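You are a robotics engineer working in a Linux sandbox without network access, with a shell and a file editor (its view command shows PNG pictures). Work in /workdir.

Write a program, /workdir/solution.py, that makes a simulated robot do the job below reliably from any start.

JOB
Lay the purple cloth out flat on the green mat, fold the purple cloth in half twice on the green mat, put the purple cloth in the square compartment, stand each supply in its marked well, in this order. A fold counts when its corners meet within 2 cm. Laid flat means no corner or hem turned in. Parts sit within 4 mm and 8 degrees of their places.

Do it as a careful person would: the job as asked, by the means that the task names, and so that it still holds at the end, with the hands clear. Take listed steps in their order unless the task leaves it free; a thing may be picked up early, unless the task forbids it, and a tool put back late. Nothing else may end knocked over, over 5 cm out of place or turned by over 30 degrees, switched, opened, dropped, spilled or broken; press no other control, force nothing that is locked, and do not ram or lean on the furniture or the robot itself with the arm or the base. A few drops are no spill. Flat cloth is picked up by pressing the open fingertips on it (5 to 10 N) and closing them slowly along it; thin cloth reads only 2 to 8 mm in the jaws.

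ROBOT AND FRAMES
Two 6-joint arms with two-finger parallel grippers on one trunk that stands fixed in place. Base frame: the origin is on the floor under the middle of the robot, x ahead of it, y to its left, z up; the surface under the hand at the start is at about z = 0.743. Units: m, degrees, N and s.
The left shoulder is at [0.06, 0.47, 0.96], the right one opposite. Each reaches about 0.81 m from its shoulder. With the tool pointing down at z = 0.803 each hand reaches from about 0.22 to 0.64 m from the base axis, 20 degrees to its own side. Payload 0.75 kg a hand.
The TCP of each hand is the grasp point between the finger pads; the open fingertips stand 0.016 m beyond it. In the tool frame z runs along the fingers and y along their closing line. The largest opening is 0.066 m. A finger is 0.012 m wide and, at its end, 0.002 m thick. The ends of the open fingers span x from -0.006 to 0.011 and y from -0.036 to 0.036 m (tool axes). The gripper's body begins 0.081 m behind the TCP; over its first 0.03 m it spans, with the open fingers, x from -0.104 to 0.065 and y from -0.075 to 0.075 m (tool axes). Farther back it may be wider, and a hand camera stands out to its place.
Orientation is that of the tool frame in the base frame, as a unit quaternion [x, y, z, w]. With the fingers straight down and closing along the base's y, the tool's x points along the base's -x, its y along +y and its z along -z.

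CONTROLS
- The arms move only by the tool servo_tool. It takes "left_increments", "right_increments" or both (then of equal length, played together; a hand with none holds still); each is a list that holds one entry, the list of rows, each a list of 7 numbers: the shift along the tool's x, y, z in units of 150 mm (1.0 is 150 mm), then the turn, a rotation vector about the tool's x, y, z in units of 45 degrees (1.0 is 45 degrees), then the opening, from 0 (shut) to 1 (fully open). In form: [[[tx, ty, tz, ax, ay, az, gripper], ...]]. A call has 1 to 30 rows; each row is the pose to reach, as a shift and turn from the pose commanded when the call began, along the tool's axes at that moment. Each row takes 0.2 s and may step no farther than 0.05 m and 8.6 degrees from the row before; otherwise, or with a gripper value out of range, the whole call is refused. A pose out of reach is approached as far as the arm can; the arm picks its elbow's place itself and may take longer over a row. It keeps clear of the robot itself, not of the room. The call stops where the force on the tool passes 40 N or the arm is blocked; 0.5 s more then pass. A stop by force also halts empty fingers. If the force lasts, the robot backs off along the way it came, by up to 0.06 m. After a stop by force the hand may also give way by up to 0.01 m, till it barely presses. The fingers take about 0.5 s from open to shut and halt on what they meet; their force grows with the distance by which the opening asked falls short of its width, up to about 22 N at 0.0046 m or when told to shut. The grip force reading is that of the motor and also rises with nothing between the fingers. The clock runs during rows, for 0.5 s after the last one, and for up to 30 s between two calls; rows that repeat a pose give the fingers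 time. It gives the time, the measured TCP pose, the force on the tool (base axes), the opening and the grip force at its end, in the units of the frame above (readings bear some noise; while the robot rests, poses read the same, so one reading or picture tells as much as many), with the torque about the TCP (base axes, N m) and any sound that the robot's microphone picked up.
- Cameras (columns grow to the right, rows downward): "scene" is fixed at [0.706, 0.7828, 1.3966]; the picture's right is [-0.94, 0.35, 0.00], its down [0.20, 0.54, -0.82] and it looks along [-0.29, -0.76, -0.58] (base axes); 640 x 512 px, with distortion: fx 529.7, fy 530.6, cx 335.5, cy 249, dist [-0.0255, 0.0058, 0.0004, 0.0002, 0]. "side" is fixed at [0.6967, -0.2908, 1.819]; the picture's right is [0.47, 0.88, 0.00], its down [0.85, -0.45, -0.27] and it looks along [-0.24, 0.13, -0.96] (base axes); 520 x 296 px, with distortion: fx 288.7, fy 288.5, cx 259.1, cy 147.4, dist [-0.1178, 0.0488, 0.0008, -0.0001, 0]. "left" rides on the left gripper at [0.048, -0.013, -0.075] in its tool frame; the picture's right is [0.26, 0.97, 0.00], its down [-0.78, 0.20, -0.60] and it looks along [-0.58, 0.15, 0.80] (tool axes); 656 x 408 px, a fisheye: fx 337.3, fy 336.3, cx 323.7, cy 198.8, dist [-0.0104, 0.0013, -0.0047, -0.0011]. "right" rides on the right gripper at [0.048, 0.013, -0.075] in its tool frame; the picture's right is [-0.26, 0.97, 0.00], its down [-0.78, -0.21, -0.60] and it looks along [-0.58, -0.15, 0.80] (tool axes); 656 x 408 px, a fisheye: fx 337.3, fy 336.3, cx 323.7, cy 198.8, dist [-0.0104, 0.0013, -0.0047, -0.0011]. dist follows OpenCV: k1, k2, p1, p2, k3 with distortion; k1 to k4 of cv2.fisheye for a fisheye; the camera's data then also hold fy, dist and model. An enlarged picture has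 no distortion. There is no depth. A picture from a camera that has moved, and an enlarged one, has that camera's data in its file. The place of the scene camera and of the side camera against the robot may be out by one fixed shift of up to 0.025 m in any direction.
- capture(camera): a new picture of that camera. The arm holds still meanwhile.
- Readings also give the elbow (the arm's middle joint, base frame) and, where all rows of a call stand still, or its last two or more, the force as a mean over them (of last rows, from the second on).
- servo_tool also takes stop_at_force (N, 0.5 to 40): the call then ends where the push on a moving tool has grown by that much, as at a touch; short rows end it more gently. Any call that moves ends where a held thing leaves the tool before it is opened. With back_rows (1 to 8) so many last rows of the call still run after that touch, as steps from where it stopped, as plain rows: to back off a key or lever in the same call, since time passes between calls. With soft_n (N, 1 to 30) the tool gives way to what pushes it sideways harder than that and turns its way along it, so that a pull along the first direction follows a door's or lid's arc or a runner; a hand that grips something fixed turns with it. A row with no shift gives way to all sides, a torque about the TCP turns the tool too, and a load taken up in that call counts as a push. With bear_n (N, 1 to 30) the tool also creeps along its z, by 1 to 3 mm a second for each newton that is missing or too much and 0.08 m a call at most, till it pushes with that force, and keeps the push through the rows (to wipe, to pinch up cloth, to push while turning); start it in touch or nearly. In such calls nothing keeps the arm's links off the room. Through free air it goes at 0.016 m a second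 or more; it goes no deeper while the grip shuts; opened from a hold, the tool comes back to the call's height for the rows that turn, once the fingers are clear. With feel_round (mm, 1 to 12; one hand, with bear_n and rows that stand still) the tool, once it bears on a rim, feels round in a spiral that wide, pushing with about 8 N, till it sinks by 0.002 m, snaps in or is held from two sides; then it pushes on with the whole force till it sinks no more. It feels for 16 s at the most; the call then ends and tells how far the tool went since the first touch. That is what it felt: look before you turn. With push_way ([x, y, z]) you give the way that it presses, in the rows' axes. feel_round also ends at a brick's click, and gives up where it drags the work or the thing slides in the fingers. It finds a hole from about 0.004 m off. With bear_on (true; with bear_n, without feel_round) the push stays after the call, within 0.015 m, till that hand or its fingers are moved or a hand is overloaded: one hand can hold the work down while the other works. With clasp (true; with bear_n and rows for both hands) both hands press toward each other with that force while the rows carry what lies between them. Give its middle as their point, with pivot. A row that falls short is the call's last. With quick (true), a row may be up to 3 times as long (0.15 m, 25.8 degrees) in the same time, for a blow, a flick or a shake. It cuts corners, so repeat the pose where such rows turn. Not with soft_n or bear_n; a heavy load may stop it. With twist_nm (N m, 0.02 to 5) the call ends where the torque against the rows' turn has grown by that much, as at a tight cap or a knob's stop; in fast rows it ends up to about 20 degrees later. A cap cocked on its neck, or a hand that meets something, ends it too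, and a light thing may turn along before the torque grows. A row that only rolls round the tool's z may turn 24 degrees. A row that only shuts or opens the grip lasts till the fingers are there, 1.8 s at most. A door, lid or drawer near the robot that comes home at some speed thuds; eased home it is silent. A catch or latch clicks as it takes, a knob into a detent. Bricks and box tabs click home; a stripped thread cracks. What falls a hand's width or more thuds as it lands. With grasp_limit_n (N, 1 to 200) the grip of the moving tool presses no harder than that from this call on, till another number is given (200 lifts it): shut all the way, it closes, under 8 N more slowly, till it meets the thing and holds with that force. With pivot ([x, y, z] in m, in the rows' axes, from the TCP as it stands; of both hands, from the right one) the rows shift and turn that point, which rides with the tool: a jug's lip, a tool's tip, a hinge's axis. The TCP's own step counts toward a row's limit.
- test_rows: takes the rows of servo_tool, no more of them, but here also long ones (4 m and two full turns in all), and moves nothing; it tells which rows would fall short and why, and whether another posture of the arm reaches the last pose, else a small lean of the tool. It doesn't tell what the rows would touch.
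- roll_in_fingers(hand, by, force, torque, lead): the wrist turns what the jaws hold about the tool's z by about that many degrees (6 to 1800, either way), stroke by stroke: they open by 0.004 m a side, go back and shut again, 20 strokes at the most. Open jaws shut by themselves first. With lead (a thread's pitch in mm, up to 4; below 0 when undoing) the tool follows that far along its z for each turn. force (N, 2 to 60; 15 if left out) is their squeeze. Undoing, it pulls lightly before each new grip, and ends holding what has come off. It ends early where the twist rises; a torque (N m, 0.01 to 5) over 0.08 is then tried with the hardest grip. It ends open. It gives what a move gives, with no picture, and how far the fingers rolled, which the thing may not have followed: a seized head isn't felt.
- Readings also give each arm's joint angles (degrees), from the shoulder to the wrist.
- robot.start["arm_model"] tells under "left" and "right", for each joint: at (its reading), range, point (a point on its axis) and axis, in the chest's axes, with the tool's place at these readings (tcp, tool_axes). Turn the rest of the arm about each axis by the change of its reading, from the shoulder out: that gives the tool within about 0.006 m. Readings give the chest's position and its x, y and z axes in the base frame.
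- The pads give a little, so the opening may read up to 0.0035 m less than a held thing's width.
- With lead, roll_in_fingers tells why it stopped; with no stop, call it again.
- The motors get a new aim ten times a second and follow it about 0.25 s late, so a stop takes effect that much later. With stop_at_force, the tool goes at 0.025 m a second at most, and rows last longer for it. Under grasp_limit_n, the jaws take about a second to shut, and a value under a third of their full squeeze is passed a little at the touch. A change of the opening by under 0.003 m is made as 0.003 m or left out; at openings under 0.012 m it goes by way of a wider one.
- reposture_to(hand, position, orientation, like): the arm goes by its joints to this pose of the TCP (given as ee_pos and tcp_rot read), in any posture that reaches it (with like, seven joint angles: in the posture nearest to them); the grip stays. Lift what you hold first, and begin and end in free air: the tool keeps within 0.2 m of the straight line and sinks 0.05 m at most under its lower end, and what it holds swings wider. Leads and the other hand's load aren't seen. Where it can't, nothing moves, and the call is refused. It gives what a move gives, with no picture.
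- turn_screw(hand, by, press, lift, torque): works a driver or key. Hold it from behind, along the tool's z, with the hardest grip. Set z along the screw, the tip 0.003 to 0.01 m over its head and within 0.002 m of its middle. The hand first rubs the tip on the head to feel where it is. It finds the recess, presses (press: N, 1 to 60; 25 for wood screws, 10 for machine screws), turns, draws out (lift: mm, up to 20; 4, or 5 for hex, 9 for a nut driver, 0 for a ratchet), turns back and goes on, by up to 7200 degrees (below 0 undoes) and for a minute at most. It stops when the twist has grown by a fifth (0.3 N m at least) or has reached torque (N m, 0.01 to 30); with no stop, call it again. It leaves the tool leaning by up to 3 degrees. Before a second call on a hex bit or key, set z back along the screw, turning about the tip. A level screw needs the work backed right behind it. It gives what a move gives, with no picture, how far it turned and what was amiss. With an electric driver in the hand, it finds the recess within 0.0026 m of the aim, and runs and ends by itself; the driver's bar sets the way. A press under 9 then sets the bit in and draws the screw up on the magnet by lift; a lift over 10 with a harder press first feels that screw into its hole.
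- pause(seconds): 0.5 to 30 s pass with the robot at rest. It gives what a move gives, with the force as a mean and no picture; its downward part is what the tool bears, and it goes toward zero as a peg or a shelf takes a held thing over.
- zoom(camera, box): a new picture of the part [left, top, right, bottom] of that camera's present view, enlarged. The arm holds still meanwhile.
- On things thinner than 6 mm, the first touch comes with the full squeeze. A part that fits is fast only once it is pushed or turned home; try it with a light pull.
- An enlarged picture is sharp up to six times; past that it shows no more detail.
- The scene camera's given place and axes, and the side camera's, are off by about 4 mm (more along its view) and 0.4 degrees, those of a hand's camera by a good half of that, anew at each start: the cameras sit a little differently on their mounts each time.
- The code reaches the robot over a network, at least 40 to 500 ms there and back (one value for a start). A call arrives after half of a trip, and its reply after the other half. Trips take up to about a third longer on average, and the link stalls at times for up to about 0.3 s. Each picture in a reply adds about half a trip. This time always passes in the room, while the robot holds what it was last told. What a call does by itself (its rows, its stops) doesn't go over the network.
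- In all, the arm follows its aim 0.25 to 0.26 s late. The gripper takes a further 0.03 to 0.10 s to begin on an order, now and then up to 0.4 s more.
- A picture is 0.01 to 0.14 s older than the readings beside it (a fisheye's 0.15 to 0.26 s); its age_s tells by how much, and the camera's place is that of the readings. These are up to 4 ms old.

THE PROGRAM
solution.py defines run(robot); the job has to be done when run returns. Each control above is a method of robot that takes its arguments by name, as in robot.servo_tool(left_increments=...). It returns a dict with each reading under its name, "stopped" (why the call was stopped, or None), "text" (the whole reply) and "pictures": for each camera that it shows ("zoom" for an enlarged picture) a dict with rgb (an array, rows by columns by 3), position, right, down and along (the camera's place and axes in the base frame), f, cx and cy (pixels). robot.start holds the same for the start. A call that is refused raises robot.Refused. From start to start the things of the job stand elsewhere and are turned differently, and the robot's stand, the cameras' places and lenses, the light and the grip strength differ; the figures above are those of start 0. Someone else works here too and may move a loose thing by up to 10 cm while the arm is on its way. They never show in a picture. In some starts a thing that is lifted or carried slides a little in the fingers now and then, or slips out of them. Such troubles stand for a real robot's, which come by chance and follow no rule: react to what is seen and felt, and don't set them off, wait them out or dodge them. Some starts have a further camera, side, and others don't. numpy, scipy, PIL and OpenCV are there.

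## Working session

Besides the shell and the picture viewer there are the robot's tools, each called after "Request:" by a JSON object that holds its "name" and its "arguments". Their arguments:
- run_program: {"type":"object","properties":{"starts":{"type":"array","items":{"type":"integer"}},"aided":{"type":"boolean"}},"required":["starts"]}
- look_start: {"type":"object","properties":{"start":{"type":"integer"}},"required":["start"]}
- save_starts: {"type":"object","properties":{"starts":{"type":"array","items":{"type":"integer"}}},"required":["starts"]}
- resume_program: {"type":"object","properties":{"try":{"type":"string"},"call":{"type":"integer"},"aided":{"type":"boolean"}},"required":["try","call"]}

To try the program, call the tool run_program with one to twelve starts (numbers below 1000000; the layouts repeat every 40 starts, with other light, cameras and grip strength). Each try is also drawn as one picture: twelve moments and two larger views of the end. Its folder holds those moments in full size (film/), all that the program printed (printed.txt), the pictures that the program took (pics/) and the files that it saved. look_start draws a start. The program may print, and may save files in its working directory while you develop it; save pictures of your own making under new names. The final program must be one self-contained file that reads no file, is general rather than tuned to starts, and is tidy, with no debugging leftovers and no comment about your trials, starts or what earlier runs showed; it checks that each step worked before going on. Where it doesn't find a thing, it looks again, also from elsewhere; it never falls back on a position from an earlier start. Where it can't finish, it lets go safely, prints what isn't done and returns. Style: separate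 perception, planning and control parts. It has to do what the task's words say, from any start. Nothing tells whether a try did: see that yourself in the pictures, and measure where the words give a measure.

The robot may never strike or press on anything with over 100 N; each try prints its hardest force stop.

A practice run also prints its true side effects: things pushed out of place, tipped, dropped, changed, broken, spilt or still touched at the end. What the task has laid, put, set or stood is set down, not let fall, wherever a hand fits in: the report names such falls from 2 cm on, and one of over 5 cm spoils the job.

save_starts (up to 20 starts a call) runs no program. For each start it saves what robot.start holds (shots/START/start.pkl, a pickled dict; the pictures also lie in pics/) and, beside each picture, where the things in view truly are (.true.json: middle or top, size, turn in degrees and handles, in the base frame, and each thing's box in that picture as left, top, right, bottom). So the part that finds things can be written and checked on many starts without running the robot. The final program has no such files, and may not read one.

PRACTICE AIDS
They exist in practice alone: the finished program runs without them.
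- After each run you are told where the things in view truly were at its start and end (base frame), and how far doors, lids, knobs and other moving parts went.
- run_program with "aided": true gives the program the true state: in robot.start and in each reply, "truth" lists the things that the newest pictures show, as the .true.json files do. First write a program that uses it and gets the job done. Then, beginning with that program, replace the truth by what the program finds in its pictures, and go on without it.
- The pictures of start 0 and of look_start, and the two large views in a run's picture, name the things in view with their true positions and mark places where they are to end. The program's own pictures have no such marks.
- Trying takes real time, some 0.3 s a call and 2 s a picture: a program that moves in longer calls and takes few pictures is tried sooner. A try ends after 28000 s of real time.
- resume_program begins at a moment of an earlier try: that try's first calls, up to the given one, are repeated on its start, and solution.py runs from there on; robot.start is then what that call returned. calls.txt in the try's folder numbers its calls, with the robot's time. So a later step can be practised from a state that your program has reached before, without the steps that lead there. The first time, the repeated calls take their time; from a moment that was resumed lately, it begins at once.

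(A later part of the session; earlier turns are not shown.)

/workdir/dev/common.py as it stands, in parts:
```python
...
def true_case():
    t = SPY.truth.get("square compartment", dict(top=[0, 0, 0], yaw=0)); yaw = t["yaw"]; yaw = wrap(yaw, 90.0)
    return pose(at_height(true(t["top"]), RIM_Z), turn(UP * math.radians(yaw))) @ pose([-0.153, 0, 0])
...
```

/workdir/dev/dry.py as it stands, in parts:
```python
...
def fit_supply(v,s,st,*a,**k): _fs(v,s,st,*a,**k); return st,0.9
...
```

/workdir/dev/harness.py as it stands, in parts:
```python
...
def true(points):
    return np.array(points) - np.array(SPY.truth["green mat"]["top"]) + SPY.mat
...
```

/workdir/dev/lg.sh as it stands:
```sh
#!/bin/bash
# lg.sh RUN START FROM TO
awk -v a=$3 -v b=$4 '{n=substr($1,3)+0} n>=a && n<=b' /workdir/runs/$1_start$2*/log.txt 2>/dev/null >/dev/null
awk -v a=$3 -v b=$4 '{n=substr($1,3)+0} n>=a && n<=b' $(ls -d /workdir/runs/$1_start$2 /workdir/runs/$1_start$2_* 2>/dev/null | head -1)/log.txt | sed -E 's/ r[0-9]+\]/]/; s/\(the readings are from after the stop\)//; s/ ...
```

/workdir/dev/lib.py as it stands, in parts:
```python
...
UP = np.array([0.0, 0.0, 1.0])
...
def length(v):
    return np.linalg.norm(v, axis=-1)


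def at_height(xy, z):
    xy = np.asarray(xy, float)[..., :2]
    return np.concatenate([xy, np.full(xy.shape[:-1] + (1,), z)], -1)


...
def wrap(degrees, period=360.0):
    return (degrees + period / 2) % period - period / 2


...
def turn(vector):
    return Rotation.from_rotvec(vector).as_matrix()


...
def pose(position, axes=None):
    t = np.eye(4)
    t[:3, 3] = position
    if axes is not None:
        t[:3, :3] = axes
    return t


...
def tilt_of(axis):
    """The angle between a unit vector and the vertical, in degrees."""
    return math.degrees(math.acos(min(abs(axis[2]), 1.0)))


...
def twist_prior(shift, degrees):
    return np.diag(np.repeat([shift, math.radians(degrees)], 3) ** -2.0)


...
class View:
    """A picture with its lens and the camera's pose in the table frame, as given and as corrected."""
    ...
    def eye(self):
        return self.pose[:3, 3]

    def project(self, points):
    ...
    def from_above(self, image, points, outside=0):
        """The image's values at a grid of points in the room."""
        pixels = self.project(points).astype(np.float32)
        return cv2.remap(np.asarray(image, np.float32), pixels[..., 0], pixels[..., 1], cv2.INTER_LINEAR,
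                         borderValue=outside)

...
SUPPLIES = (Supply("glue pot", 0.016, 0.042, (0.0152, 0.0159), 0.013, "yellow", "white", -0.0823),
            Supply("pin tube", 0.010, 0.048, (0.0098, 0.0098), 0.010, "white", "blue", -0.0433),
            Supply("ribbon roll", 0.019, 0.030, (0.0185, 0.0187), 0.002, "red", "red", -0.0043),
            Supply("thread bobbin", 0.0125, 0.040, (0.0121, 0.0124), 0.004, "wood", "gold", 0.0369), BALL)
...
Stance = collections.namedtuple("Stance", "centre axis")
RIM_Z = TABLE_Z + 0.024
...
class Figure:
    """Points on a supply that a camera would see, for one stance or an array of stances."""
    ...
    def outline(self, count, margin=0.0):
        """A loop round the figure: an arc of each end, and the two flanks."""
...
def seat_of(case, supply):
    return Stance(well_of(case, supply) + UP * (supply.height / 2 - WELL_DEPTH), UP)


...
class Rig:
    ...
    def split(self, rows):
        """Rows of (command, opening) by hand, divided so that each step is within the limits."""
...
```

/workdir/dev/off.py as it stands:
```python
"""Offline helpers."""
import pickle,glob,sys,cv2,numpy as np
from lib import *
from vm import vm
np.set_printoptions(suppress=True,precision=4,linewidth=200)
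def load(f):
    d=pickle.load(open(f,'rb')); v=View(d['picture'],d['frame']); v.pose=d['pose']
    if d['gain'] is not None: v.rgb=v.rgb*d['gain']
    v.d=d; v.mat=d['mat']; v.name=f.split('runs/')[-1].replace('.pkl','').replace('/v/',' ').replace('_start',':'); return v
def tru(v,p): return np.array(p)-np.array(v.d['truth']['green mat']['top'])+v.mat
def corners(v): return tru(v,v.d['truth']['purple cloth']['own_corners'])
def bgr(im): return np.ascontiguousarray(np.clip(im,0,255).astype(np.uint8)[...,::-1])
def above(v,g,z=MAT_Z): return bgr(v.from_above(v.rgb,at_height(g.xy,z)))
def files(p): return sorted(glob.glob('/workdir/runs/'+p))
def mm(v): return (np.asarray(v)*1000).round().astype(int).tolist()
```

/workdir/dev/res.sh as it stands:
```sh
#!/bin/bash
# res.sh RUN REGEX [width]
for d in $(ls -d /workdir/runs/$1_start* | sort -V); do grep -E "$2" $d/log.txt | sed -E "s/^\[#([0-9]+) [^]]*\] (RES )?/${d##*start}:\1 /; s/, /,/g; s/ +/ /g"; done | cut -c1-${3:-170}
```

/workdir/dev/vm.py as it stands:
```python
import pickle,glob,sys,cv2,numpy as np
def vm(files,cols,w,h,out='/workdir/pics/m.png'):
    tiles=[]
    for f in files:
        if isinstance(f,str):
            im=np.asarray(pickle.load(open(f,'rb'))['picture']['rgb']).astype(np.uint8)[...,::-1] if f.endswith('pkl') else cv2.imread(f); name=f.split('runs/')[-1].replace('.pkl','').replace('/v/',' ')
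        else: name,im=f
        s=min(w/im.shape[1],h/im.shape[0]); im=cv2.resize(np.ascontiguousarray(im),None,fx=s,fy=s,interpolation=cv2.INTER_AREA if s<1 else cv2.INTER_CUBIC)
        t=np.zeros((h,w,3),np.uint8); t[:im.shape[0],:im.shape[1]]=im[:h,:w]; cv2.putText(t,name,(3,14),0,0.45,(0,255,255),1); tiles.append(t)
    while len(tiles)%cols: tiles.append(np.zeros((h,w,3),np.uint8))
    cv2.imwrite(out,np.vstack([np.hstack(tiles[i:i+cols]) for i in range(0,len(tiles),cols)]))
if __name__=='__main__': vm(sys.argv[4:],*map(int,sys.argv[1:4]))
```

```bash
cd /workdir/dev; ./res.sh 035 "RES (entered|seated|survey|END)" 150 | awk -F: '!(($1==166 && $2>400)||($1==177 && $2>440))' | grep -E "^(161|162|166|177)"
```

```text
161:231 survey glue pot [0.31,0.23] None
161:231 survey pin tube [0.45,0.25] [0,0,0]
161:231 survey ribbon roll [0.95,0.88] [0,1,0]
161:231 survey thread bobbin [0.61,0.34] [-1,1,0]
161:231 survey foam ball [0.57] [1,3,0]
161:234 survey glue pot [0.33,0.1] None
161:237 survey glue pot [0.27,0.11] None
161:245 survey glue pot [0.3,0.22] None
161:245 survey pin tube [0.46,0.25] [0,0,0]
161:245 survey ribbon roll [0.95,0.88] [0,1,0]
161:245 survey thread bobbin [0.6,0.34] [-1,1,0]
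161:245 survey foam ball [0.56] [1,3,0]
161:248 survey glue pot [0.37,0.12] None
161:251 survey glue pot [0.28,0.11] None
161:263 survey glue pot [0.31,0.24] None
161:263 survey pin tube [0.46,0.25] [0,0,0]
161:263 survey ribbon roll [0.95,0.88] [-1,1,0]
161:263 survey thread bobbin [0.61,0.34] [-1,2,0]
161:263 survey foam ball [0.55] [1,4,0]
161:266 survey glue pot [0.38,0.11] None
161:269 survey glue pot [0.3,0.11] None
161:281 survey glue pot [0.32,0.23] None
161:281 survey pin tube [0.45,0.25] [0,0,0]
161:281 survey ribbon roll [0.95,0.88] [0,1,0]
161:281 survey thread bobbin [0.61,0.34] [-1,1,0]
161:281 survey foam ball [0.58] [1,4,0]
161:284 survey glue pot [0.37,0.11] None
161:287 survey glue pot [0.29,0.11] None
161:295 survey glue pot [0.31,0.24] None
161:295 survey pin tube [0.45,0.25] [0,0,0]
161:295 survey ribbon roll [0.94,0.88] [-1,1,0]
161:295 survey thread bobbin [0.61,0.34] [-1,1,0]
161:295 survey foam ball [0.56] [1,5,0]
161:298 survey glue pot [0.37,0.13] None
161:301 survey glue pot [0.3,0.12] None
161:309 survey glue pot [0.3,0.22] None
161:309 survey pin tube [0.46,0.25] [0,0,0]
161:309 survey ribbon roll [0.95,0.87] [0,1,0]
161:309 survey thread bobbin [0.61,0.34] [-1,1,0]
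161:309 survey foam ball [0.58] [1,4,0]
161:312 survey glue pot [0.33,0.11] None
161:315 survey glue pot [0.29,0.12] None
161:342 entered thread bobbin depth 9 tilt 0 0.71 true 10 6 [-2. -0. -2.] {'r': [-0.7,0.3,-0.5]} [-1,1,-0.0]
161:346 seated? thread bobbin [1,0,-1] 1 1 0.95 true [0,0,0] 0
161:373 entered ribbon roll depth 7 tilt 13 0.93 true 6 14 [-2. 3. 2.] {'r': [1.0,3.4,-0.1]} [-2,1,-0.0]
161:381 entered ribbon roll depth 4 tilt 13 0.97 true 2 14 [-2. 3. 8.] {'r': [1.6,2.4,2.1]} [-1,0,-0.0]
161:389 entered ribbon roll depth 5 tilt 13 0.99 true 3 15 [-3. 3. 9.] {'r': [0.4,3.1,1.4]} [-2,0,-0.0]
161:396 survey glue pot [0.31,0.23] None
161:396 survey pin tube [0.46,0.25] [0,0,0]
161:396 survey ribbon roll [0.03,-0.03] None
161:396 survey foam ball [0.57] [1,3,0]
161:399 survey glue pot [0.36,0.1] None
161:399 survey ribbon roll [0.03,-0.03] None
161:402 survey glue pot [0.29,0.11] None
161:402 survey ribbon roll [0.03,-0.03] None
161:429 entered pin tube depth 9 tilt 1 0.98 true 9 1 [ 1. -1. -3.] {'r': [-0.3,0.7,-0.9]} [-1,0,-0.0]
161:433 seated? pin tube [0,0,-1] 0 0 1.0 true [-1,-1,0] 0
161:461 entered foam ball depth 8 tilt 0 0.44 true 5 5 [ 0. -0. 1.] {'r': [1.2,1.7,0.2]} [-2,-1,0.0]
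161:465 seated? foam ball [-3,1,0] 4 0 1.0 true [-5,1,0] 41
161:467 seated? foam ball [-4,2,0] 4 0 0.9 true [-5,1,0] 41
161:482 entered foam ball depth 7 tilt 0 0.59 true 9 40 [-0. -0. 0.] {'r': [2.4,1.6,0.7]} [-2,0,-0.0]
162:252 survey glue pot [0.41,0.25] [0,0,0]
162:252 survey pin tube [0.6,0.28] [0,0,0]
162:252 survey ribbon roll [0.93,0.85] [0,0,0]
162:252 survey thread bobbin [0.27,0.34] None
162:252 survey foam ball [0.75] [0,1,0]
162:255 survey thread bobbin [0.27,0.33] None
162:258 survey thread bobbin [0.56,0.35] [-2,0,0]
162:264 survey glue pot [0.42,0.22] [0,1,0]
162:264 survey pin tube [0.62,0.26] [-1,0,0]
162:264 survey ribbon roll [0.94,0.85] [0,0,0]
162:264 survey thread bobbin [0.27,0.34] None
162:264 survey foam ball [0.76] [0,1,0]
162:267 survey thread bobbin [0.25,0.34] None
162:270 survey thread bobbin [0.56,0.36] [-2,1,0]
162:276 survey glue pot [0.49,0.23] [-1,0,0]
162:276 survey pin tube [0.61,0.27] [-1,0,0]
162:276 survey ribbon roll [0.93,0.85] [0,0,0]
162:276 survey thread bobbin [0.27,0.35] None
162:276 survey foam ball [0.75] [0,2,0]
162:279 survey thread bobbin [0.28,0.34] None
162:282 survey thread bobbin [0.57,0.35] [-2,1,0]
162:308 entered glue pot depth 11 tilt 2 0.95 true 10 2 [ 2. 0. -1.] {'r': [0.4,-0.2,-2.3]} [-1,0,0.0]
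162:312 seated? glue pot [-1,-1,-1] 1 1 0.95 true [-1,-1,0] 0
162:338 entered thread bobbin depth 5 tilt 0 0.69 true 1 8 [-4. 1. 11.] {'r': [0.4,1.7,3.0]} [-1,0,0.0]
162:342 seated? thread bobbin [-2,1,-3] 2 0 0.63 true [-2,7,9] 37
162:369 entered pin tube depth 11 tilt 1 0.98 true 10 1 [ 1. 0. -1.] {'r': [-1.5,-0.1,-2.2]} [-1,0,0.0]
162:373 seated? pin tube [0,0,0] 0 0 1.0 true [-1,0,0] 0
162:400 entered ribbon roll depth 6 tilt 12 0.89 true 4 16 [-6. 5. 8.] {'r': [-0.1,2.7,1.0]} [-1,0,-0.0]
162:404 seated? ribbon roll [0,2,9] 4 1 0.74 true [-1,2,8] 27
162:406 seated? ribbon roll [1,3,8] 4 0 0.63 true [-1,2,8] 27
162:421 entered ribbon roll depth 9 tilt 8 0.84 true 9 6 [ 1. 1. -0.] {'r': [0.4,1.5,-1.5]} [-2,0,0.0]
162:425 seated? ribbon roll [0,0,0] 0 2 1.0 true [-1,0,0] 0
166:217 survey glue pot [0.25,0.27] None
166:217 survey pin tube [0.67,0.35] [0,1,0]
166:217 survey ribbon roll [0.95,0.83] [1,-1,0]
166:217 survey thread bobbin [0.39,0.33] None
166:217 survey foam ball [0.48] [318,211,0]
166:220 survey glue pot [0.47,0.21] [-1,0,0]
166:220 survey thread bobbin [0.54,0.35] [1,-1,0]
166:246 entered pin tube depth 10 tilt 1 0.97 true 10 1 [ 2. 0. -3.] {'r': [-0.2,-0.3,-1.9]} [-1,0,-0.0]
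166:250 seated? pin tube [-1,0,1] 0 0 1.0 true [-1,1,0] 0
166:277 entered glue pot depth 10 tilt 2 0.95 true 11 2 [ 1. -1. -1.] {'r': [0.1,0.8,-2.3]} [0,0,-0.0]
166:281 seated? glue pot [0,0,0] 0 1 1.0 true [0,-1,0] 0
166:307 entered thread bobbin depth 1 tilt 2 0.86 true 0 0 [-6. -2. 13.] {'r': [2.6,1.7,5.2]} [-1,0,-0.0]
166:315 entered thread bobbin depth 9 tilt 1 0.85 true 6 1 [ 3. 1. -2.] {'r': [0.2,-0.4,0.2]} [0,0,-0.0]
166:319 seated? thread bobbin [0,0,0] 0 1 0.98 true [0,-1,0] 0
166:345 entered ribbon roll depth 6 tilt 11 0.97 true 5 17 [-2. 6. 4.] {'r': [0.4,4.5,0.9]} [-2,0,-0.0]
166:349 seated? ribbon roll [0,2,11] 4 0 0.8 true [-1,2,8] 24
166:351 seated? ribbon roll [1,3,9] 4 0 0.86 true [-1,2,8] 24
166:366 entered ribbon roll depth 4 tilt 10 0.88 true 2 12 [-6. 3. 12.] {'r': [0.4,2.3,2.9]} [-1,0,-0.0]
166:374 entered ribbon roll depth -1 tilt 8 0.86 true 2 16 [-1. 2. 11.] {'r': [0.6,0.8,3.3]} [-1,-1,-0.0]
166:381 entered ribbon roll depth 6 tilt 1 0.68 true 5 17 [-2. 3. 6.] {'r': [-0.1,3.1,2.1]} [-1,-1,-0.0]
166:385 seated? ribbon roll [0,-3,0] 2 2 0.98 true [0,-2,0] 0
166:394 survey foam ball [0.48] [322,213,0]
177:286 survey glue pot [0.47,0.3] [-2,0,0]
177:286 survey pin tube [0.58,0.31] [0,1,0]
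177:286 survey ribbon roll [0.97,0.83] [1,-1,0]
177:286 survey thread bobbin [0.8,0.31] [1,1,0]
177:286 survey foam ball [0.81] [386,271,0]
177:315 entered glue pot depth 10 tilt 2 0.95 true 10 2 [ 3. 0. -1.] {'r': [-0.6,-0.1,-2.1]} [-1,0,0.0]
177:319 seated? glue pot [0,-1,0] 1 1 0.97 true [0,-1,0] 0
177:346 entered thread bobbin depth 10 tilt 1 0.89 true 8 1 [-1. -1. -1.] {'r': [-0.5,-0.4,-1.3]} [-1,0,0.0]
177:350 seated? thread bobbin [0,0,0] 1 1 0.98 true [0,0,0] 0
177:375 entered pin tube depth 9 tilt 1 0.98 true 9 1 [ 4. 1. -2.] {'r': [-0.5,-0.1,-1.3]} [0,0,0.0]
177:379 seated? pin tube [0,0,1] 0 0 1.0 true [-1,1,0] 0
177:407 entered ribbon roll depth 5 tilt 13 0.98 true 3 13 [-4. 4. 9.] {'r': [0.7,1.8,1.8]} [-1,0,0.0]
177:415 entered ribbon roll depth 4 tilt 12 0.97 true 3 14 [-4. 3. 10.] {'r': [1.0,1.7,2.0]} [-1,1,0.0]
177:423 entered ribbon roll depth 5 tilt 10 0.81 true 4 12 [-2. 2. 2.] {'r': [-0.3,2.0,1.2]} [-1,0,0.0]
177:427 seated? ribbon roll [0,0,5] 2 3 0.89 true [-1,1,6] 18
177:436 survey foam ball [0.81] [386,270,0]
```

```bash
cd /workdir/dev; grep -n "disproved" ../solution.py; sed -n 48,85p src/55_supply_plan.py; ./res.sh 035 "RES (entered|seated\?) (ribbon|thread|foam)" 150 | grep -E "^(164|165|167|169)"; ./lg.sh 035 161 237 262 150 | grep -v survey; ./lg.sh 035 177 392 408 170
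```

```text
1207:        self.disproved = collections.defaultdict(list)
1220:        for taken in self.disproved[supply] + list(self.stances.values()):
2050:    bench.disproved.clear()
2060:        bench.disproved[supply].append(expected)
2105:            bench.disproved[supply].append(stance)
    if not is_standing(stance):
        return stance.centre - UP * 0.006
    depth = 0.026 if supply is BALL else min(0.018, supply.height - WELL_DEPTH - 0.003)
    return stance.centre + stance.axis * (supply.height / 2 - depth)


def grasp_from_above(arm, supply, stance, others, liked_yaw):
    """The fingertip pose with the most room between the other supplies and the least turn; or None."""
    point, options = grip_point(supply, stance), []
    yaws = liked_yaw + np.arange(-180, 180, 10) if is_standing(stance) else bearing(stance.axis) + np.array([0, 180])
    for yaw in yaws:
        tips = arm.level_pose(point, yaw)
        if tips is not None:
            fingers = point + np.outer([-1, 1], tips[:3, 1]) * (supply.radius + 0.016)
            room = min([length((fingers - other.centre)[:, :2]).min() - s.radius for s, other in others.items()] + [0.025])
            options.append((abs(wrap(yaw - liked_yaw)) / 30 + tilt_of(tips[:3, 2]) / 10 - 400 * room, tips))
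    return min(options, key=lambda option: option[0])[1] if options else None


def righting_grasp(arm, stance, mat):
    """The slanting grasp from which a supply that lies on the mat can be stood up; or None."""
    axes = tool_axes(bearing(-stance.axis), RIGHTING_TILT)
    tips = pose(stance.centre + 0.008 * axes[:, 2], axes)
    return tips if (np.abs(stance.centre - mat)[:2] < MAT_HALF - 0.02).all() and arm.manages(tips) else None


def pose_to_place(arm, grip, centre, liked_yaw, upright=True):
    """A fingertip pose that has the supply, held with this stance in the fingertips' frame, at a place; or None."""
    axes = tool_axes()
    if upright:
        axis = axes @ grip.axis
        axes = turn(unit(np.cross(axis, UP)) * math.acos(np.clip(axis[2], -1, 1))) @ axes
    for extra in sorted(range(-180, 180, 10), key=abs):
        turned = turn(UP * math.radians(liked_yaw + extra)) @ axes
        tips = pose(centre - turned @ grip.centre, turned)
        if arm.manages(tips):
            return tips
    return None
164:321 entered thread bobbin depth 9 tilt 0 0.88 true 9 4 [ 2. 2. -1.] {'r': [0.1,0.5,-0.4]} [-1,0,-0.0]
164:325 seated? thread bobbin [1,0,-1] 1 0 0.87 true [0,-1,0] 0
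164:353 entered foam ball depth 7 tilt 0 0.61 true 7 2 [ 2. -0. -1.] {'r': [1.4,0.3,1.2]} [0,0,-0.0]
164:357 seated? foam ball [-1,-1,0] 2 0 1.0 true [-1,-2,0] 0
164:385 entered ribbon roll depth 6 tilt 12 0.98 true 5 16 [-4. 4. 5.] {'r': [-0.2,4.0,1.7]} [-1,0,-0.0]
164:389 seated? ribbon roll [-1,1,13] 3 0 0.85 true [-1,2,8] 24
164:391 seated? ribbon roll [0,2,10] 4 0 0.83 true [-1,2,8] 24
164:406 entered ribbon roll depth 1 tilt 6 0.87 true 1 9 [-7. -3. 15.] {'r': [2.0,0.7,4.8]} [-1,0,-0.0]
164:414 entered ribbon roll depth 10 tilt 3 0.95 true 9 2 [-1. -1. -1.] {'r': [0.2,0.1,-1.1]} [0,1,-0.0]
164:418 seated? ribbon roll [1,-2,1] 1 2 0.98 true [-1,-1,0] 0
165:361 entered ribbon roll depth 10 tilt 2 0.97 true 10 6 [ 2. 1. -2.] {'r': [-1.3,0.8,-2.6]} [0,0,-0.0]
165:365 seated? ribbon roll [1,-3,4] 2 3 0.99 true [0,-1,0] 0
165:421 entered thread bobbin depth 10 tilt 0 0.67 true 8 2 [ 3. 1. -2.] {'r': [-0.6,-0.5,-2.0]} [0,-1,-0.0]
165:425 seated? thread bobbin [0,1,-1] 0 1 0.89 true [0,-1,0] 0
165:453 entered foam ball depth 7 tilt 0 0.68 true 7 8 [-2. -3. -0.] {'r': [1.0,0.4,0.9]} [0,0,-0.0]
165:457 seated? foam ball [3,1,0] 3 0 1.0 true [2,1,0] 1
167:266 entered thread bobbin depth 3 tilt 4 0.97 true 0 3 [-3. 0. 12.] {'r': [2.1,1.1,5.4]} [0,0,-0.0]
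167:274 entered thread bobbin depth 10 tilt 1 0.97 true 9 0 [ 3. 2. -3.] {'r': [-1.0,0.3,-3.0]} [-1,1,-0.0]
167:278 seated? thread bobbin [0,-1,1] 1 1 0.98 true [-1,-1,0] 0
167:337 entered foam ball depth 8 tilt 0 0.63 true 8 3 [-1. -1. 1.] {'r': [1.2,0.3,-0.2]} [-1,1,-0.0]
167:341 seated? foam ball [1,-1,0] 2 0 1.0 true [0,-1,0] 0
167:399 entered ribbon roll depth 9 tilt 8 0.97 true 8 13 [ 3. 3. -1.] {'r': [0.0,2.7,-1.8]} [0,1,-0.0]
167:403 seated? ribbon roll [0,-3,3] 3 2 0.98 true [-1,-1,0] 0
169:291 entered ribbon roll depth 6 tilt 12 0.97 true 4 14 [-4. 4. 6.] {'r': [-0.1,2.7,1.7]} [-1,0,0.0]
169:299 entered ribbon roll depth 4 tilt 9 0.97 true 3 10 [-2. 3. 6.] {'r': [0.2,1.6,2.9]} [-2,0,0.0]
169:303 seated? ribbon roll [1,3,5] 4 2 0.69 true [-1,2,8] 27
169:305 seated? ribbon roll [1,4,5] 5 2 0.74 true [-1,2,8] 27
169:320 entered ribbon roll depth 9 tilt 0 0.56 true 10 7 [ 1. -1. -0.] {'r': [-0.0,0.7,-1.1]} [-1,-1,0.0]
169:324 seated? ribbon roll [-1,-1,4] 3 2 0.55 true [-1,0,0] 0
169:326 seated? ribbon roll [-6,-1,1] 6 1 0.51 true [-1,0,0] 0
169:341 entered ribbon roll depth 8 tilt 1 0.98 true 7 7 [1. 1. 0.] {'r': [-0.4,1.0,-0.6]} [-1,-1,-0.0]
169:345 seated? ribbon roll [0,-3,3] 2 2 1.0 true [-1,-2,0] 0
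169:373 entered thread bobbin depth 10 tilt 2 0.97 true 8 4 [-1. 3. 0.] {'r': [0.2,1.0,-0.2]} [-2,0,-0.0]
169:377 seated? thread bobbin [1,0,-2] 1 1 0.83 true [-1,-2,0] 0
169:404 entered foam ball depth 8 tilt 0 0.58 true 8 2 [-2. -0. 0.] {'r': [0.4,0.5,-0.3]} [-2,-1,-0.0]
169:408 seated? foam ball [1,-1,0] 1 0 1.0 true [-1,-1,0] 0
[#239 430s]   sight left thread bobbin [0.52, 0.35] 0.68 [6, 97, 0] moved [7, 96, 0]
[#241 433s]   sight left thread bobbin [0.47, 0.45] 0.53 [-95, 101, 1] moved [-101, 5, 1]
[#241 433s] RES SETBACK the thread bobbin is out of reach ['stow_supply', 'take_supply']
[#253 463s]   sight left thread bobbin [0.51, 0.35] 0.64 [7, 98, 0] moved [8, 96, 0]
[#255 466s]   sight left thread bobbin [0.7, 0.42] 0.96 [-1, -2, -2] moved [-7, -99, -1]
[#257 470s]   sight left thread bobbin [0.49, 0.34] 0.67 [7, 99, 0] moved [8, 100, 1]
[#259 474s]   sight left thread bobbin [0.47, 0.42] 0.44 [-96, 102, 1] moved [-103, 4, 1]
[#259 474s] RES SETBACK the thread bobbin could not be made out ['stow_supply', 'take_supply']
[#393 632s]   sight right ribbon roll [0.91, 0.86] 0.92 [-1, 0, 1] moved [-1, 2, -1]
[#398 638s]   grip 0.99 [-2.9 -0.2  0.5] 0.5 err [0, 1, -2] 1 0.0365
[#400 642s]   side look 1.0 [0, 0, 0.0] [-1, 0, 0.0]
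[#402 644s]   grip 0.91 [-3.6 -0.7  1.1] 8.0 err [0, 2, -2] 1 0.0365
[#402 644s]   near look 0.49 [-0.1  0.   0. ]
[#407 652s] RES entered ribbon roll depth 5 tilt 13 0.98 true 3 13 [-4.  4.  9.] {'r': [0.7, 1.8, 1.8]} [-1, 0, 0.0]
```

```bash
cd /workdir/dev; for s in 161 162 164 165 166 167 169 177; do grep -E "  grip |RES entered" ../runs/035_start$s/log.txt | grep -B1 "RES entered" | grep -v "^--" | sed -E "s/^\[#([0-9]+) [^]]*\] +(RES )?/$s:\1 /; s/, /,/g; s/ +/ /g" | paste - - | sed -E 's/depth.*true/true/; s/entered//' ; done | grep -E "ribbon|thread" | sort -k12,12 -s | cut -c1-170 | awk '{print}' | sort -t$'\t' -k2.9,2.14 -s; ./res.sh 035 "survey foam" | grep -E "^166" | head -5
```

```text
164:414  ribbon roll true 9 2 [-1. -1. -1.] {'r': [0.2,0.1,-1.1]} [0,1,-0.0]	
167:399  ribbon roll true 8 13 [ 3. 3. -1.] {'r': [0.0,2.7,-1.8]} [0,1,-0.0]	
161:368 grip 0.86 [-2.3 -0.1 8.1] 8.1 err [0,2,-2] 1 0.0367	161:373  ribbon roll true 6 14 [-2. 3. 2.] {'r': [1.0,3.4,-0.1]} [-2,1,-0.0]
161:376 grip 0.87 [-1. -0.6 8.8] 5.7 err [1,2,-3] 15 0.0367	161:381  ribbon roll true 2 14 [-2. 3. 8.] {'r': [1.6,2.4,2.1]} [-1,0,-0.0]
161:384 grip 0.8 [-1.1 -0.4 8.7] 7.0 err [1,3,-4] 15 0.0367	161:389  ribbon roll true 3 15 [-3. 3. 9.] {'r': [0.4,3.1,1.4]} [-2,0,-0.0]
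162:416 grip 0.74 [-4.2 0.1 -0.1] 4.8 err [0,3,0] 2 0.037	162:421  ribbon roll true 9 6 [ 1. 1. -0.] {'r': [0.4,1.5,-1.5]} [-2,0,0.0]
165:356 grip 0.81 [0.2 0.3 5.4] 4.7 err [0,0,-1] 2 0.0364	165:361  ribbon roll true 10 6 [ 2. 1. -2.] {'r': [-1.3,0.8,-2.6]} [0,0,-0.0]
166:361 grip 0.57 [-1.5 0.2 -4.7] 8.9 err [-1,-1,3] 3 0.0373	166:366  ribbon roll true 2 12 [-6. 3. 12.] {'r': [0.4,2.3,2.9]} [-1,0,-0.0]
166:369 grip 0.67 [-0.2 0.1 -5.9] 9.8 err [-1,-2,3] 12 0.0373	166:374  ribbon roll true 2 16 [-1. 2. 11.] {'r': [0.6,0.8,3.3]} [-1,-1,-0.0]
166:377 grip 0.81 [-1.4 -0.6 -1.7] 12.7 err [0,1,-1] 16 0.037	166:381  ribbon roll true 5 17 [-2. 3. 6.] {'r': [-0.1,3.1,2.1]} [-1,-1,-0.0]
169:286 grip 0.88 [-1.2 -0.6 7.5] 5.7 err [0,1,-2] 1 0.0367	169:291  ribbon roll true 4 14 [-4. 4. 6.] {'r': [-0.1,2.7,1.7]} [-1,0,0.0]
169:294 grip 0.89 [-0.7 -0.7 7.7] 6.0 err [1,2,-2] 14 0.0367	169:299  ribbon roll true 3 10 [-2. 3. 6.] {'r': [0.2,1.6,2.9]} [-2,0,0.0]
169:315 grip 0.82 [-2.4 -0.1 -0.4] 5.0 err [0,2,1] 2 0.0367	169:320  ribbon roll true 10 7 [ 1. -1. -0.] {'r': [-0.0,0.7,-1.1]} [-1,-1,0.0]
177:402 grip 0.91 [-3.6 -0.7 1.1] 8.0 err [0,2,-2] 1 0.0365	177:407  ribbon roll true 3 13 [-4. 4. 9.] {'r': [0.7,1.8,1.8]} [-1,0,0.0]
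177:410 grip 0.89 [-4. -1. 0.6] 4.9 err [1,2,-3] 13 0.0365	177:415  ribbon roll true 3 14 [-4. 3. 10.] {'r': [1.0,1.7,2.0]} [-1,1,0.0]
169:336 grip 0.94 [ 0.3 -0.7 8.4] 0.3 err [0,1,-2] 7 0.0364	169:341  ribbon roll true 7 7 [1. 1. 0.] {'r': [-0.4,1.0,-0.6]} [-1,-1,-0.0]
177:418 grip 0.8 [-2.5 -0.2 -0. ] 8.9 err [0,2,-2] 14 0.0365	177:423  ribbon roll true 4 12 [-2. 2. 2.] {'r': [-0.3,2.0,1.2]} [-1,0,0.0]
162:395 grip 0.9 [0.1 0.1 5. ] 5.1 err [0,1,-2] 2 0.0368	162:400  ribbon roll true 4 16 [-6. 5. 8.] {'r': [-0.1,2.7,1.0]} [-1,0,-0.0]
166:342 grip 0.88 [ 2.3 -0.5 12.5] 5.1 err [0,1,-2] 2 0.0368	166:345  ribbon roll true 5 17 [-2. 6. 4.] {'r': [0.4,4.5,0.9]} [-2,0,-0.0]
161:337 grip 0.76 [-1.9 1.1 -3.9] 2.8 err [-1,0,1] 4 0.0238	161:342  thread bobbin true 10 6 [-2. -0. -2.] {'r': [-0.7,0.3,-0.5]} [-1,1,-0.0]
162:333 grip 0.83 [-2.1 0.4 4.4] 3.7 err [0,2,-2] 1 0.0236	162:338  thread bobbin true 1 8 [-4. 1. 11.] {'r': [0.4,1.7,3.0]} [-1,0,0.0]
164:317 grip 0.78 [0.9 0.9 4.9] 2.3 err [0,1,1] 3 0.0238	164:321  thread bobbin true 9 4 [ 2. 2. -1.] {'r': [0.1,0.5,-0.4]} [-1,0,-0.0]
165:416 grip 0.89 [-0.9 -0.4 5.7] 1.3 err [1,1,-2] 0 0.0236	165:421  thread bobbin true 8 2 [ 3. 1. -2.] {'r': [-0.6,-0.5,-2.0]} [0,-1,-0.0]
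166:302 grip 0.84 [-0.3 -0.2 1.7] 1.0 err [0,1,-1] 0 0.0237	166:307  thread bobbin true 0 0 [-6. -2. 13.] {'r': [2.6,1.7,5.2]} [-1,0,-0.0]
167:269 grip 0.87 [-3. 0.4 3.8] 3.0 err [0,2,-2] 3 0.0237	167:274  thread bobbin true 9 0 [ 3. 2. -3.] {'r': [-1.0,0.3,-3.0]} [-1,1,-0.0]
177:341 grip 0.89 [-0.4 -0.4 4.2] 1.7 err [0,1,-1] 0 0.0237	177:346  thread bobbin true 8 1 [-1. -1. -1.] {'r': [-0.5,-0.4,-1.3]} [-1,0,0.0]
166:310 grip 0.93 [ 0.1 -0.5 0.6] 0.9 err [0,1,-1] 0 0.0237	166:315  thread bobbin true 6 1 [ 3. 1. -2.] {'r': [0.2,-0.4,0.2]} [0,0,-0.0]
167:261 grip 0.88 [-3.5 0.2 4. ] 3.3 err [0,2,-2] 1 0.0237	167:266  thread bobbin true 0 3 [-3. 0. 12.] {'r': [2.1,1.1,5.4]} [0,0,-0.0]
169:368 grip 0.77 [ 0.1 0.2 -1.1] 4.4 err [0,2,-1] 1 0.0238	169:373  thread bobbin true 8 4 [-1. 3. 0.] {'r': [0.2,1.0,-0.2]} [-2,0,-0.0]
164:385  ribbon roll true 5 16 [-4. 4. 5.] {'r': [-0.2,4.0,1.7]} [-1,0,-0.0]	164:401 grip 0.75 [-1.8 0.4 3.4] 15.5 err [1,2,-3] 24 0.0367
164:406  ribbon roll true 1 9 [-7. -3. 15.] {'r': [2.0,0.7,4.8]} [-1,0,-0.0]	164:409 grip 0.87 [-1. -0.4 0.7] 10.3 err [1,1,0] 9 0.0367
166:217 survey foam ball [0.48] [318,211,0]
166:394 survey foam ball [0.48] [322,213,0]
166:402 survey foam ball [0.48] [318,211,0]
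166:410 survey foam ball [0.48] [318,211,0]
166:418 survey foam ball [0.48] [322,213,0]
```

```bash
cd /workdir/dev; cat > /tmp/x.py <<'E'
from off import *
TN = dict(zip(SUPPLIES, ("small glue pot", "blue pin tube", "red ribbon roll", "gold thread bobbin", "small foam ball")))
ims=[]
for s,n,k in ((177,398,2),(177,402,2),(177,407,2),(161,368,2),(166,342,2),(162,333,3),(167,261,3),(162,342,3)):
    v=load(files('035_start%d/v/%03d_right.pkl'%(s,n))[0]); sp=SUPPLIES[k]; t=v.d['truth'][TN[sp]]; c=tru(v,t['centre']); print(t)
    px=v.project(c); K=3; x0,y0=int(px[0]-65),int(px[1]-65)
    im=cv2.resize(bgr(v.rgb)[y0:y0+130,x0:x0+130],None,fx=K,fy=K,interpolation=cv2.INTER_CUBIC) if 0 else None
    x0,y0=int(px[0]-100),int(px[1]-100); K=2; im=cv2.resize(bgr(v.rgb)[y0:y0+200,x0:x0+200],None,fx=K,fy=K,interpolation=cv2.INTER_CUBIC)
    for p in v.project(Figure(sp,Stance(c,UP),v.eye).outline(24)): cv2.circle(im,tuple(((p-[x0,y0]+0.5)*K).astype(int)),1,(255,255,0),-1)
    ims.append(im)
cv2.imwrite('/workdir/pics/m.png',np.vstack([np.hstack(ims[:4]),np.hstack(ims[4:])]))
E
python3 - < /tmp/x.py && echo ok
```

```text
{'name': 'red ribbon roll', 'centre': [0.319, 0.011, 0.793], 'size': [0.038, 0.038, 0.03], 'yaw': 10.0, 'tilt': 1, 'foot_top_z': [0.778, 0.808]}
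{'name': 'red ribbon roll', 'centre': [0.298, -0.398, 0.794], 'size': [0.038, 0.038, 0.03], 'yaw': 9.0, 'tilt': 1, 'foot_top_z': [0.779, 0.81]}
{'name': 'red ribbon roll', 'centre': [0.299, -0.399, 0.776], 'size': [0.038, 0.038, 0.03], 'yaw': 10.0, 'tilt': 13, 'foot_top_z': [0.756, 0.795]}
{'name': 'red ribbon roll', 'centre': [0.299, -0.397, 0.795], 'size': [0.038, 0.038, 0.03], 'yaw': 174.0, 'tilt': 1, 'foot_top_z': [0.779, 0.81]}
{'name': 'red ribbon roll', 'centre': [0.296, -0.396, 0.795], 'size': [0.038, 0.038, 0.03], 'yaw': 157.0, 'tilt': 2, 'foot_top_z': [0.779, 0.81]}
{'name': 'gold thread bobbin', 'centre': [0.297, -0.356, 0.8], 'size': [0.025, 0.025, 0.04], 'yaw': 78.0, 'tilt': 1, 'foot_top_z': [0.78, 0.821]}
{'name': 'gold thread bobbin', 'centre': [0.297, -0.356, 0.799], 'size': [0.025, 0.025, 0.04], 'yaw': -143.0, 'tilt': 1, 'foot_top_z': [0.779, 0.819]}
{'name': 'gold thread bobbin', 'centre': [0.297, -0.351, 0.777], 'size': [0.025, 0.025, 0.04], 'yaw': 72.0, 'tilt': 37, 'foot_top_z': [0.751, 0.803]}
ok
```

View /workdir/pics/m.png

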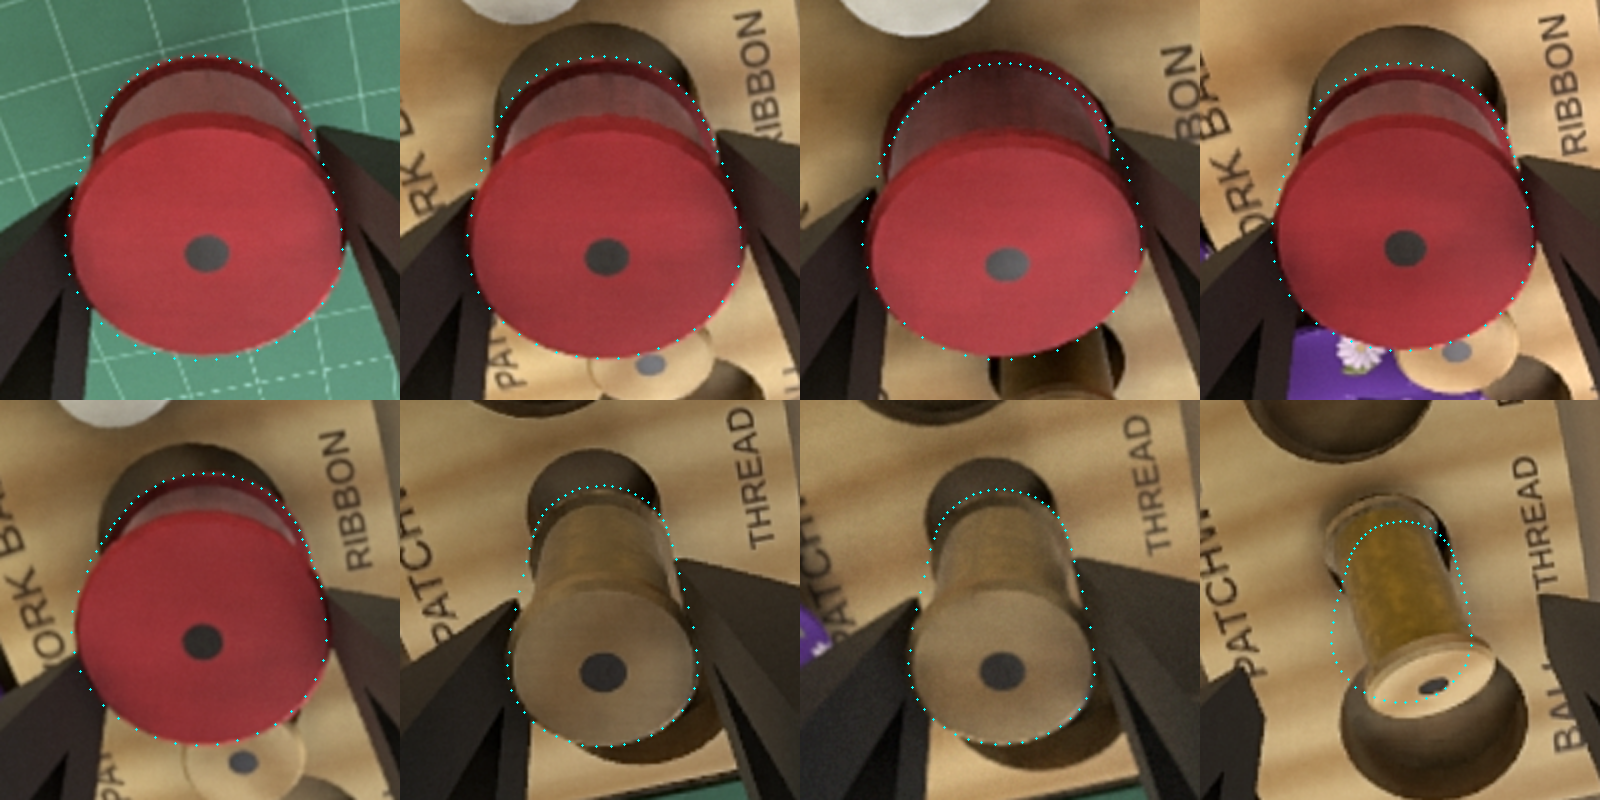

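```bash
cd /workdir/dev; cat > /tmp/x.py <<'E'
from off import *
import re
TN = dict(zip(SUPPLIES, ("small glue pot", "blue pin tube", "red ribbon roll", "gold thread bobbin", "small foam ball")))
rows=[]
for d in files('035_start*'):
    for l in open(d+'/log.txt'):
        m=re.match(r'\[#(\d+).*RES seated\? (\w+ \w+)',l)
        if not m: continue
        sp=[s for s in SUPPLIES if s.name==m.group(2)][0]
        v=load(d+'/v/%03d_right.pkl'%int(m.group(1))); t=v.d['truth'][TN[sp]]; c=tru(v,t['centre'])
        k=v.d['truth']['square compartment']; case=pose(at_height(tru(v,k['top']),RIM_Z),turn(UP*math.radians(wrap(k['yaw'],90.0))))@pose([-0.154,0,0])
        seat=seat_of(case,sp); out=[]
        for prior,reaches in ((twist_prior(0.003,2.0),(0.004,0.002,0.001)),(twist_prior(0.0015,8.0),(0.004,0.002,0.001)),(np.diag(np.array([0.001,0.001,0.0003,0.01,0.01,0.01])**-2.0),(0.003,0.0015,0.001))):
            st,share=fit_supply(v,sp,seat,prior,reaches,lowest=RIM_Z)
            out.append("%-12s %2d %.2f"%(str(mm(st.centre-seat.centre)).replace(' ',''),tilt_of(st.axis),share))
        rows.append((sp.name[:4],length(c-seat.centre)>0.0035,v.name[4:11],str(mm(c-seat.centre)).replace(' ',''),t['tilt'],' | '.join(out)))
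for r in sorted(rows):
    if r[0] in ('ribb','thre','foam'): print("%s %d %s %-11s %3d %s"%r)
print(min(float(r[5].split()[-1]) for r in rows if r[0] in('glue','pin ')))
E
python3 - < /tmp/x.py; cat > /tmp/y.py <<'E'
from off import *
import json
ims=[]
for s in (0,1,4,5,7,9):
    st=pickle.load(open('../shots/%d/start.pkl'%s,'rb')); tr=json.load(open('../shots/%d/pics/000_scene.true.json'%s))
    things=tr if isinstance(tr,list) else tr.get('things',tr)
    m=[t for t in things if t['name']=='green mat'][0] if isinstance(things,list) else things['green mat']
    v=View(st['pictures']['side'],np.eye(4)); top=np.array(m['top'])
    xs=np.arange(-0.3,0.6,0.005); ys=np.arange(-0.8,0.8,0.005)
    P=np.stack([*np.meshgrid(xs+top[0],ys+top[1]),np.full((len(ys),len(xs)),0.741)],-1)
    im=bgr(v.from_above(v.rgb,P)); cv2.rectangle(im,(17,40),(150,280),(0,0,255),1); ims.append(im)
cv2.imwrite('/workdir/pics/m.png',np.hstack(ims))
E
python3 - < /tmp/y.py && echo ok
```

```text
foam 0 164 357 [0,-2,0]      0 [0,-1,-1]     0 1.00 | [0,-1,-1]     2 1.00 | [0,-1,0]      0 1.00
foam 0 165 457 [3,1,0]       1 [4,1,0]       0 1.00 | [4,1,0]       3 1.00 | [4,1,0]       0 1.00
foam 0 167 341 [1,-1,0]      0 [1,-1,0]      0 1.00 | [1,-1,0]      3 1.00 | [1,-1,0]      0 1.00
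foam 0 169 408 [0,-1,0]      0 [0,-1,0]      0 1.00 | [0,-1,0]      3 1.00 | [0,-1,0]      0 1.00
foam 1 161 465 [-4,1,0]     41 [-4,1,0]      0 1.00 | [-4,1,0]      3 0.95 | [-4,1,0]      0 1.00
foam 1 161 467 [-4,1,0]     41 [-4,1,0]      0 0.93 | [-4,1,0]      2 0.91 | [-4,1,0]      0 0.92
ribb 0 162 425 [0,0,0]       0 [0,0,0]       1 1.00 | [0,0,0]       3 1.00 | [0,1,0]       0 1.00
ribb 0 164 418 [0,-1,0]      0 [1,-2,0]      1 0.98 | [1,-2,0]      3 0.98 | [1,-1,0]      0 0.98
ribb 0 165 365 [1,-1,0]      0 [1,-3,4]      2 0.97 | [1,-2,2]      0 0.90 | [2,-1,0]      0 0.95
ribb 0 166 385 [1,-2,0]      0 [1,-3,0]      1 0.98 | [1,-2,0]      2 0.98 | [1,-2,0]      0 0.98
ribb 0 167 403 [0,-1,0]      0 [1,-1,3]      1 1.00 | [2,-1,2]      4 0.98 | [1,-1,0]      0 0.94
ribb 0 169 324 [0,0,0]       0 [0,1,0]       2 0.66 | [0,1,1]      17 0.83 | [0,0,0]       0 0.96
ribb 0 169 326 [0,0,0]       0 [1,-1,1]      1 1.00 | [1,-1,0]      2 0.98 | [0,0,0]       0 1.00
ribb 0 169 345 [0,-2,0]      0 [0,-3,3]      1 1.00 | [1,-1,2]      7 0.99 | [0,-2,0]      0 0.94
ribb 1 162 404 [0,2,8]      27 [0,2,9]       0 0.69 | [-1,0,0]      2 0.43 | [-1,0,0]      0 0.36
ribb 1 162 406 [0,2,8]      27 [1,0,2]       0 0.40 | [1,0,0]       1 0.38 | [0,0,0]       0 0.45
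ribb 1 164 389 [0,2,8]      24 [-3,0,8]      0 0.48 | [-1,0,0]      2 0.45 | [0,1,0]       0 0.48
ribb 1 164 391 [0,2,8]      24 [1,1,6]       0 0.56 | [0,2,2]       3 0.56 | [0,2,0]       0 0.52
ribb 1 166 349 [0,2,8]      24 [-1,0,5]      0 0.35 | [0,1,1]       2 0.36 | [-1,-2,0]     0 0.41
ribb 1 166 351 [0,2,8]      24 [0,1,6]       0 0.50 | [0,0,1]       2 0.39 | [1,1,0]       0 0.45
ribb 1 169 303 [0,2,8]      27 [-1,-3,-5]    0 0.60 | [-1,-4,-3]    7 0.44 | [0,2,0]       0 0.26
ribb 1 169 305 [0,2,8]      27 [1,-3,-3]     0 0.55 | [1,-4,-2]     4 0.43 | [0,0,0]       0 0.28
ribb 1 177 427 [0,1,6]      18 [0,1,5]       3 0.89 | [0,1,5]      13 1.00 | [0,5,1]       0 0.66
thre 0 161 346 [1,0,0]       0 [1,1,-1]      1 0.93 | [-1,0,0]      7 0.98 | [1,0,0]       0 0.92
thre 0 164 325 [1,-1,0]      0 [1,0,-2]      0 0.83 | [1,0,-1]      2 0.85 | [1,0,0]       0 0.82
thre 0 165 425 [1,-1,0]      0 [1,0,-1]      0 0.85 | [1,0,-1]      1 0.87 | [1,0,0]       0 0.87
thre 0 166 319 [1,-1,0]      0 [0,0,0]       0 0.98 | [0,0,0]       2 1.00 | [0,0,0]       0 1.00
thre 0 167 278 [0,-1,0]      0 [0,-1,1]      0 0.97 | [1,-1,0]      3 0.97 | [0,0,0]       0 0.95
thre 0 169 377 [0,-2,0]      0 [0,0,-3]      0 0.85 | [-1,0,0]      4 0.88 | [0,-1,0]      0 0.85
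thre 0 177 350 [1,0,0]       0 [1,1,0]       0 0.98 | [1,0,0]       4 0.98 | [1,1,0]       0 0.98
thre 1 162 342 [-1,7,9]     37 [-2,0,-3]     0 0.60 | [-1,0,-1]     5 0.60 | [0,0,0]       0 0.63
0.92
ok
```

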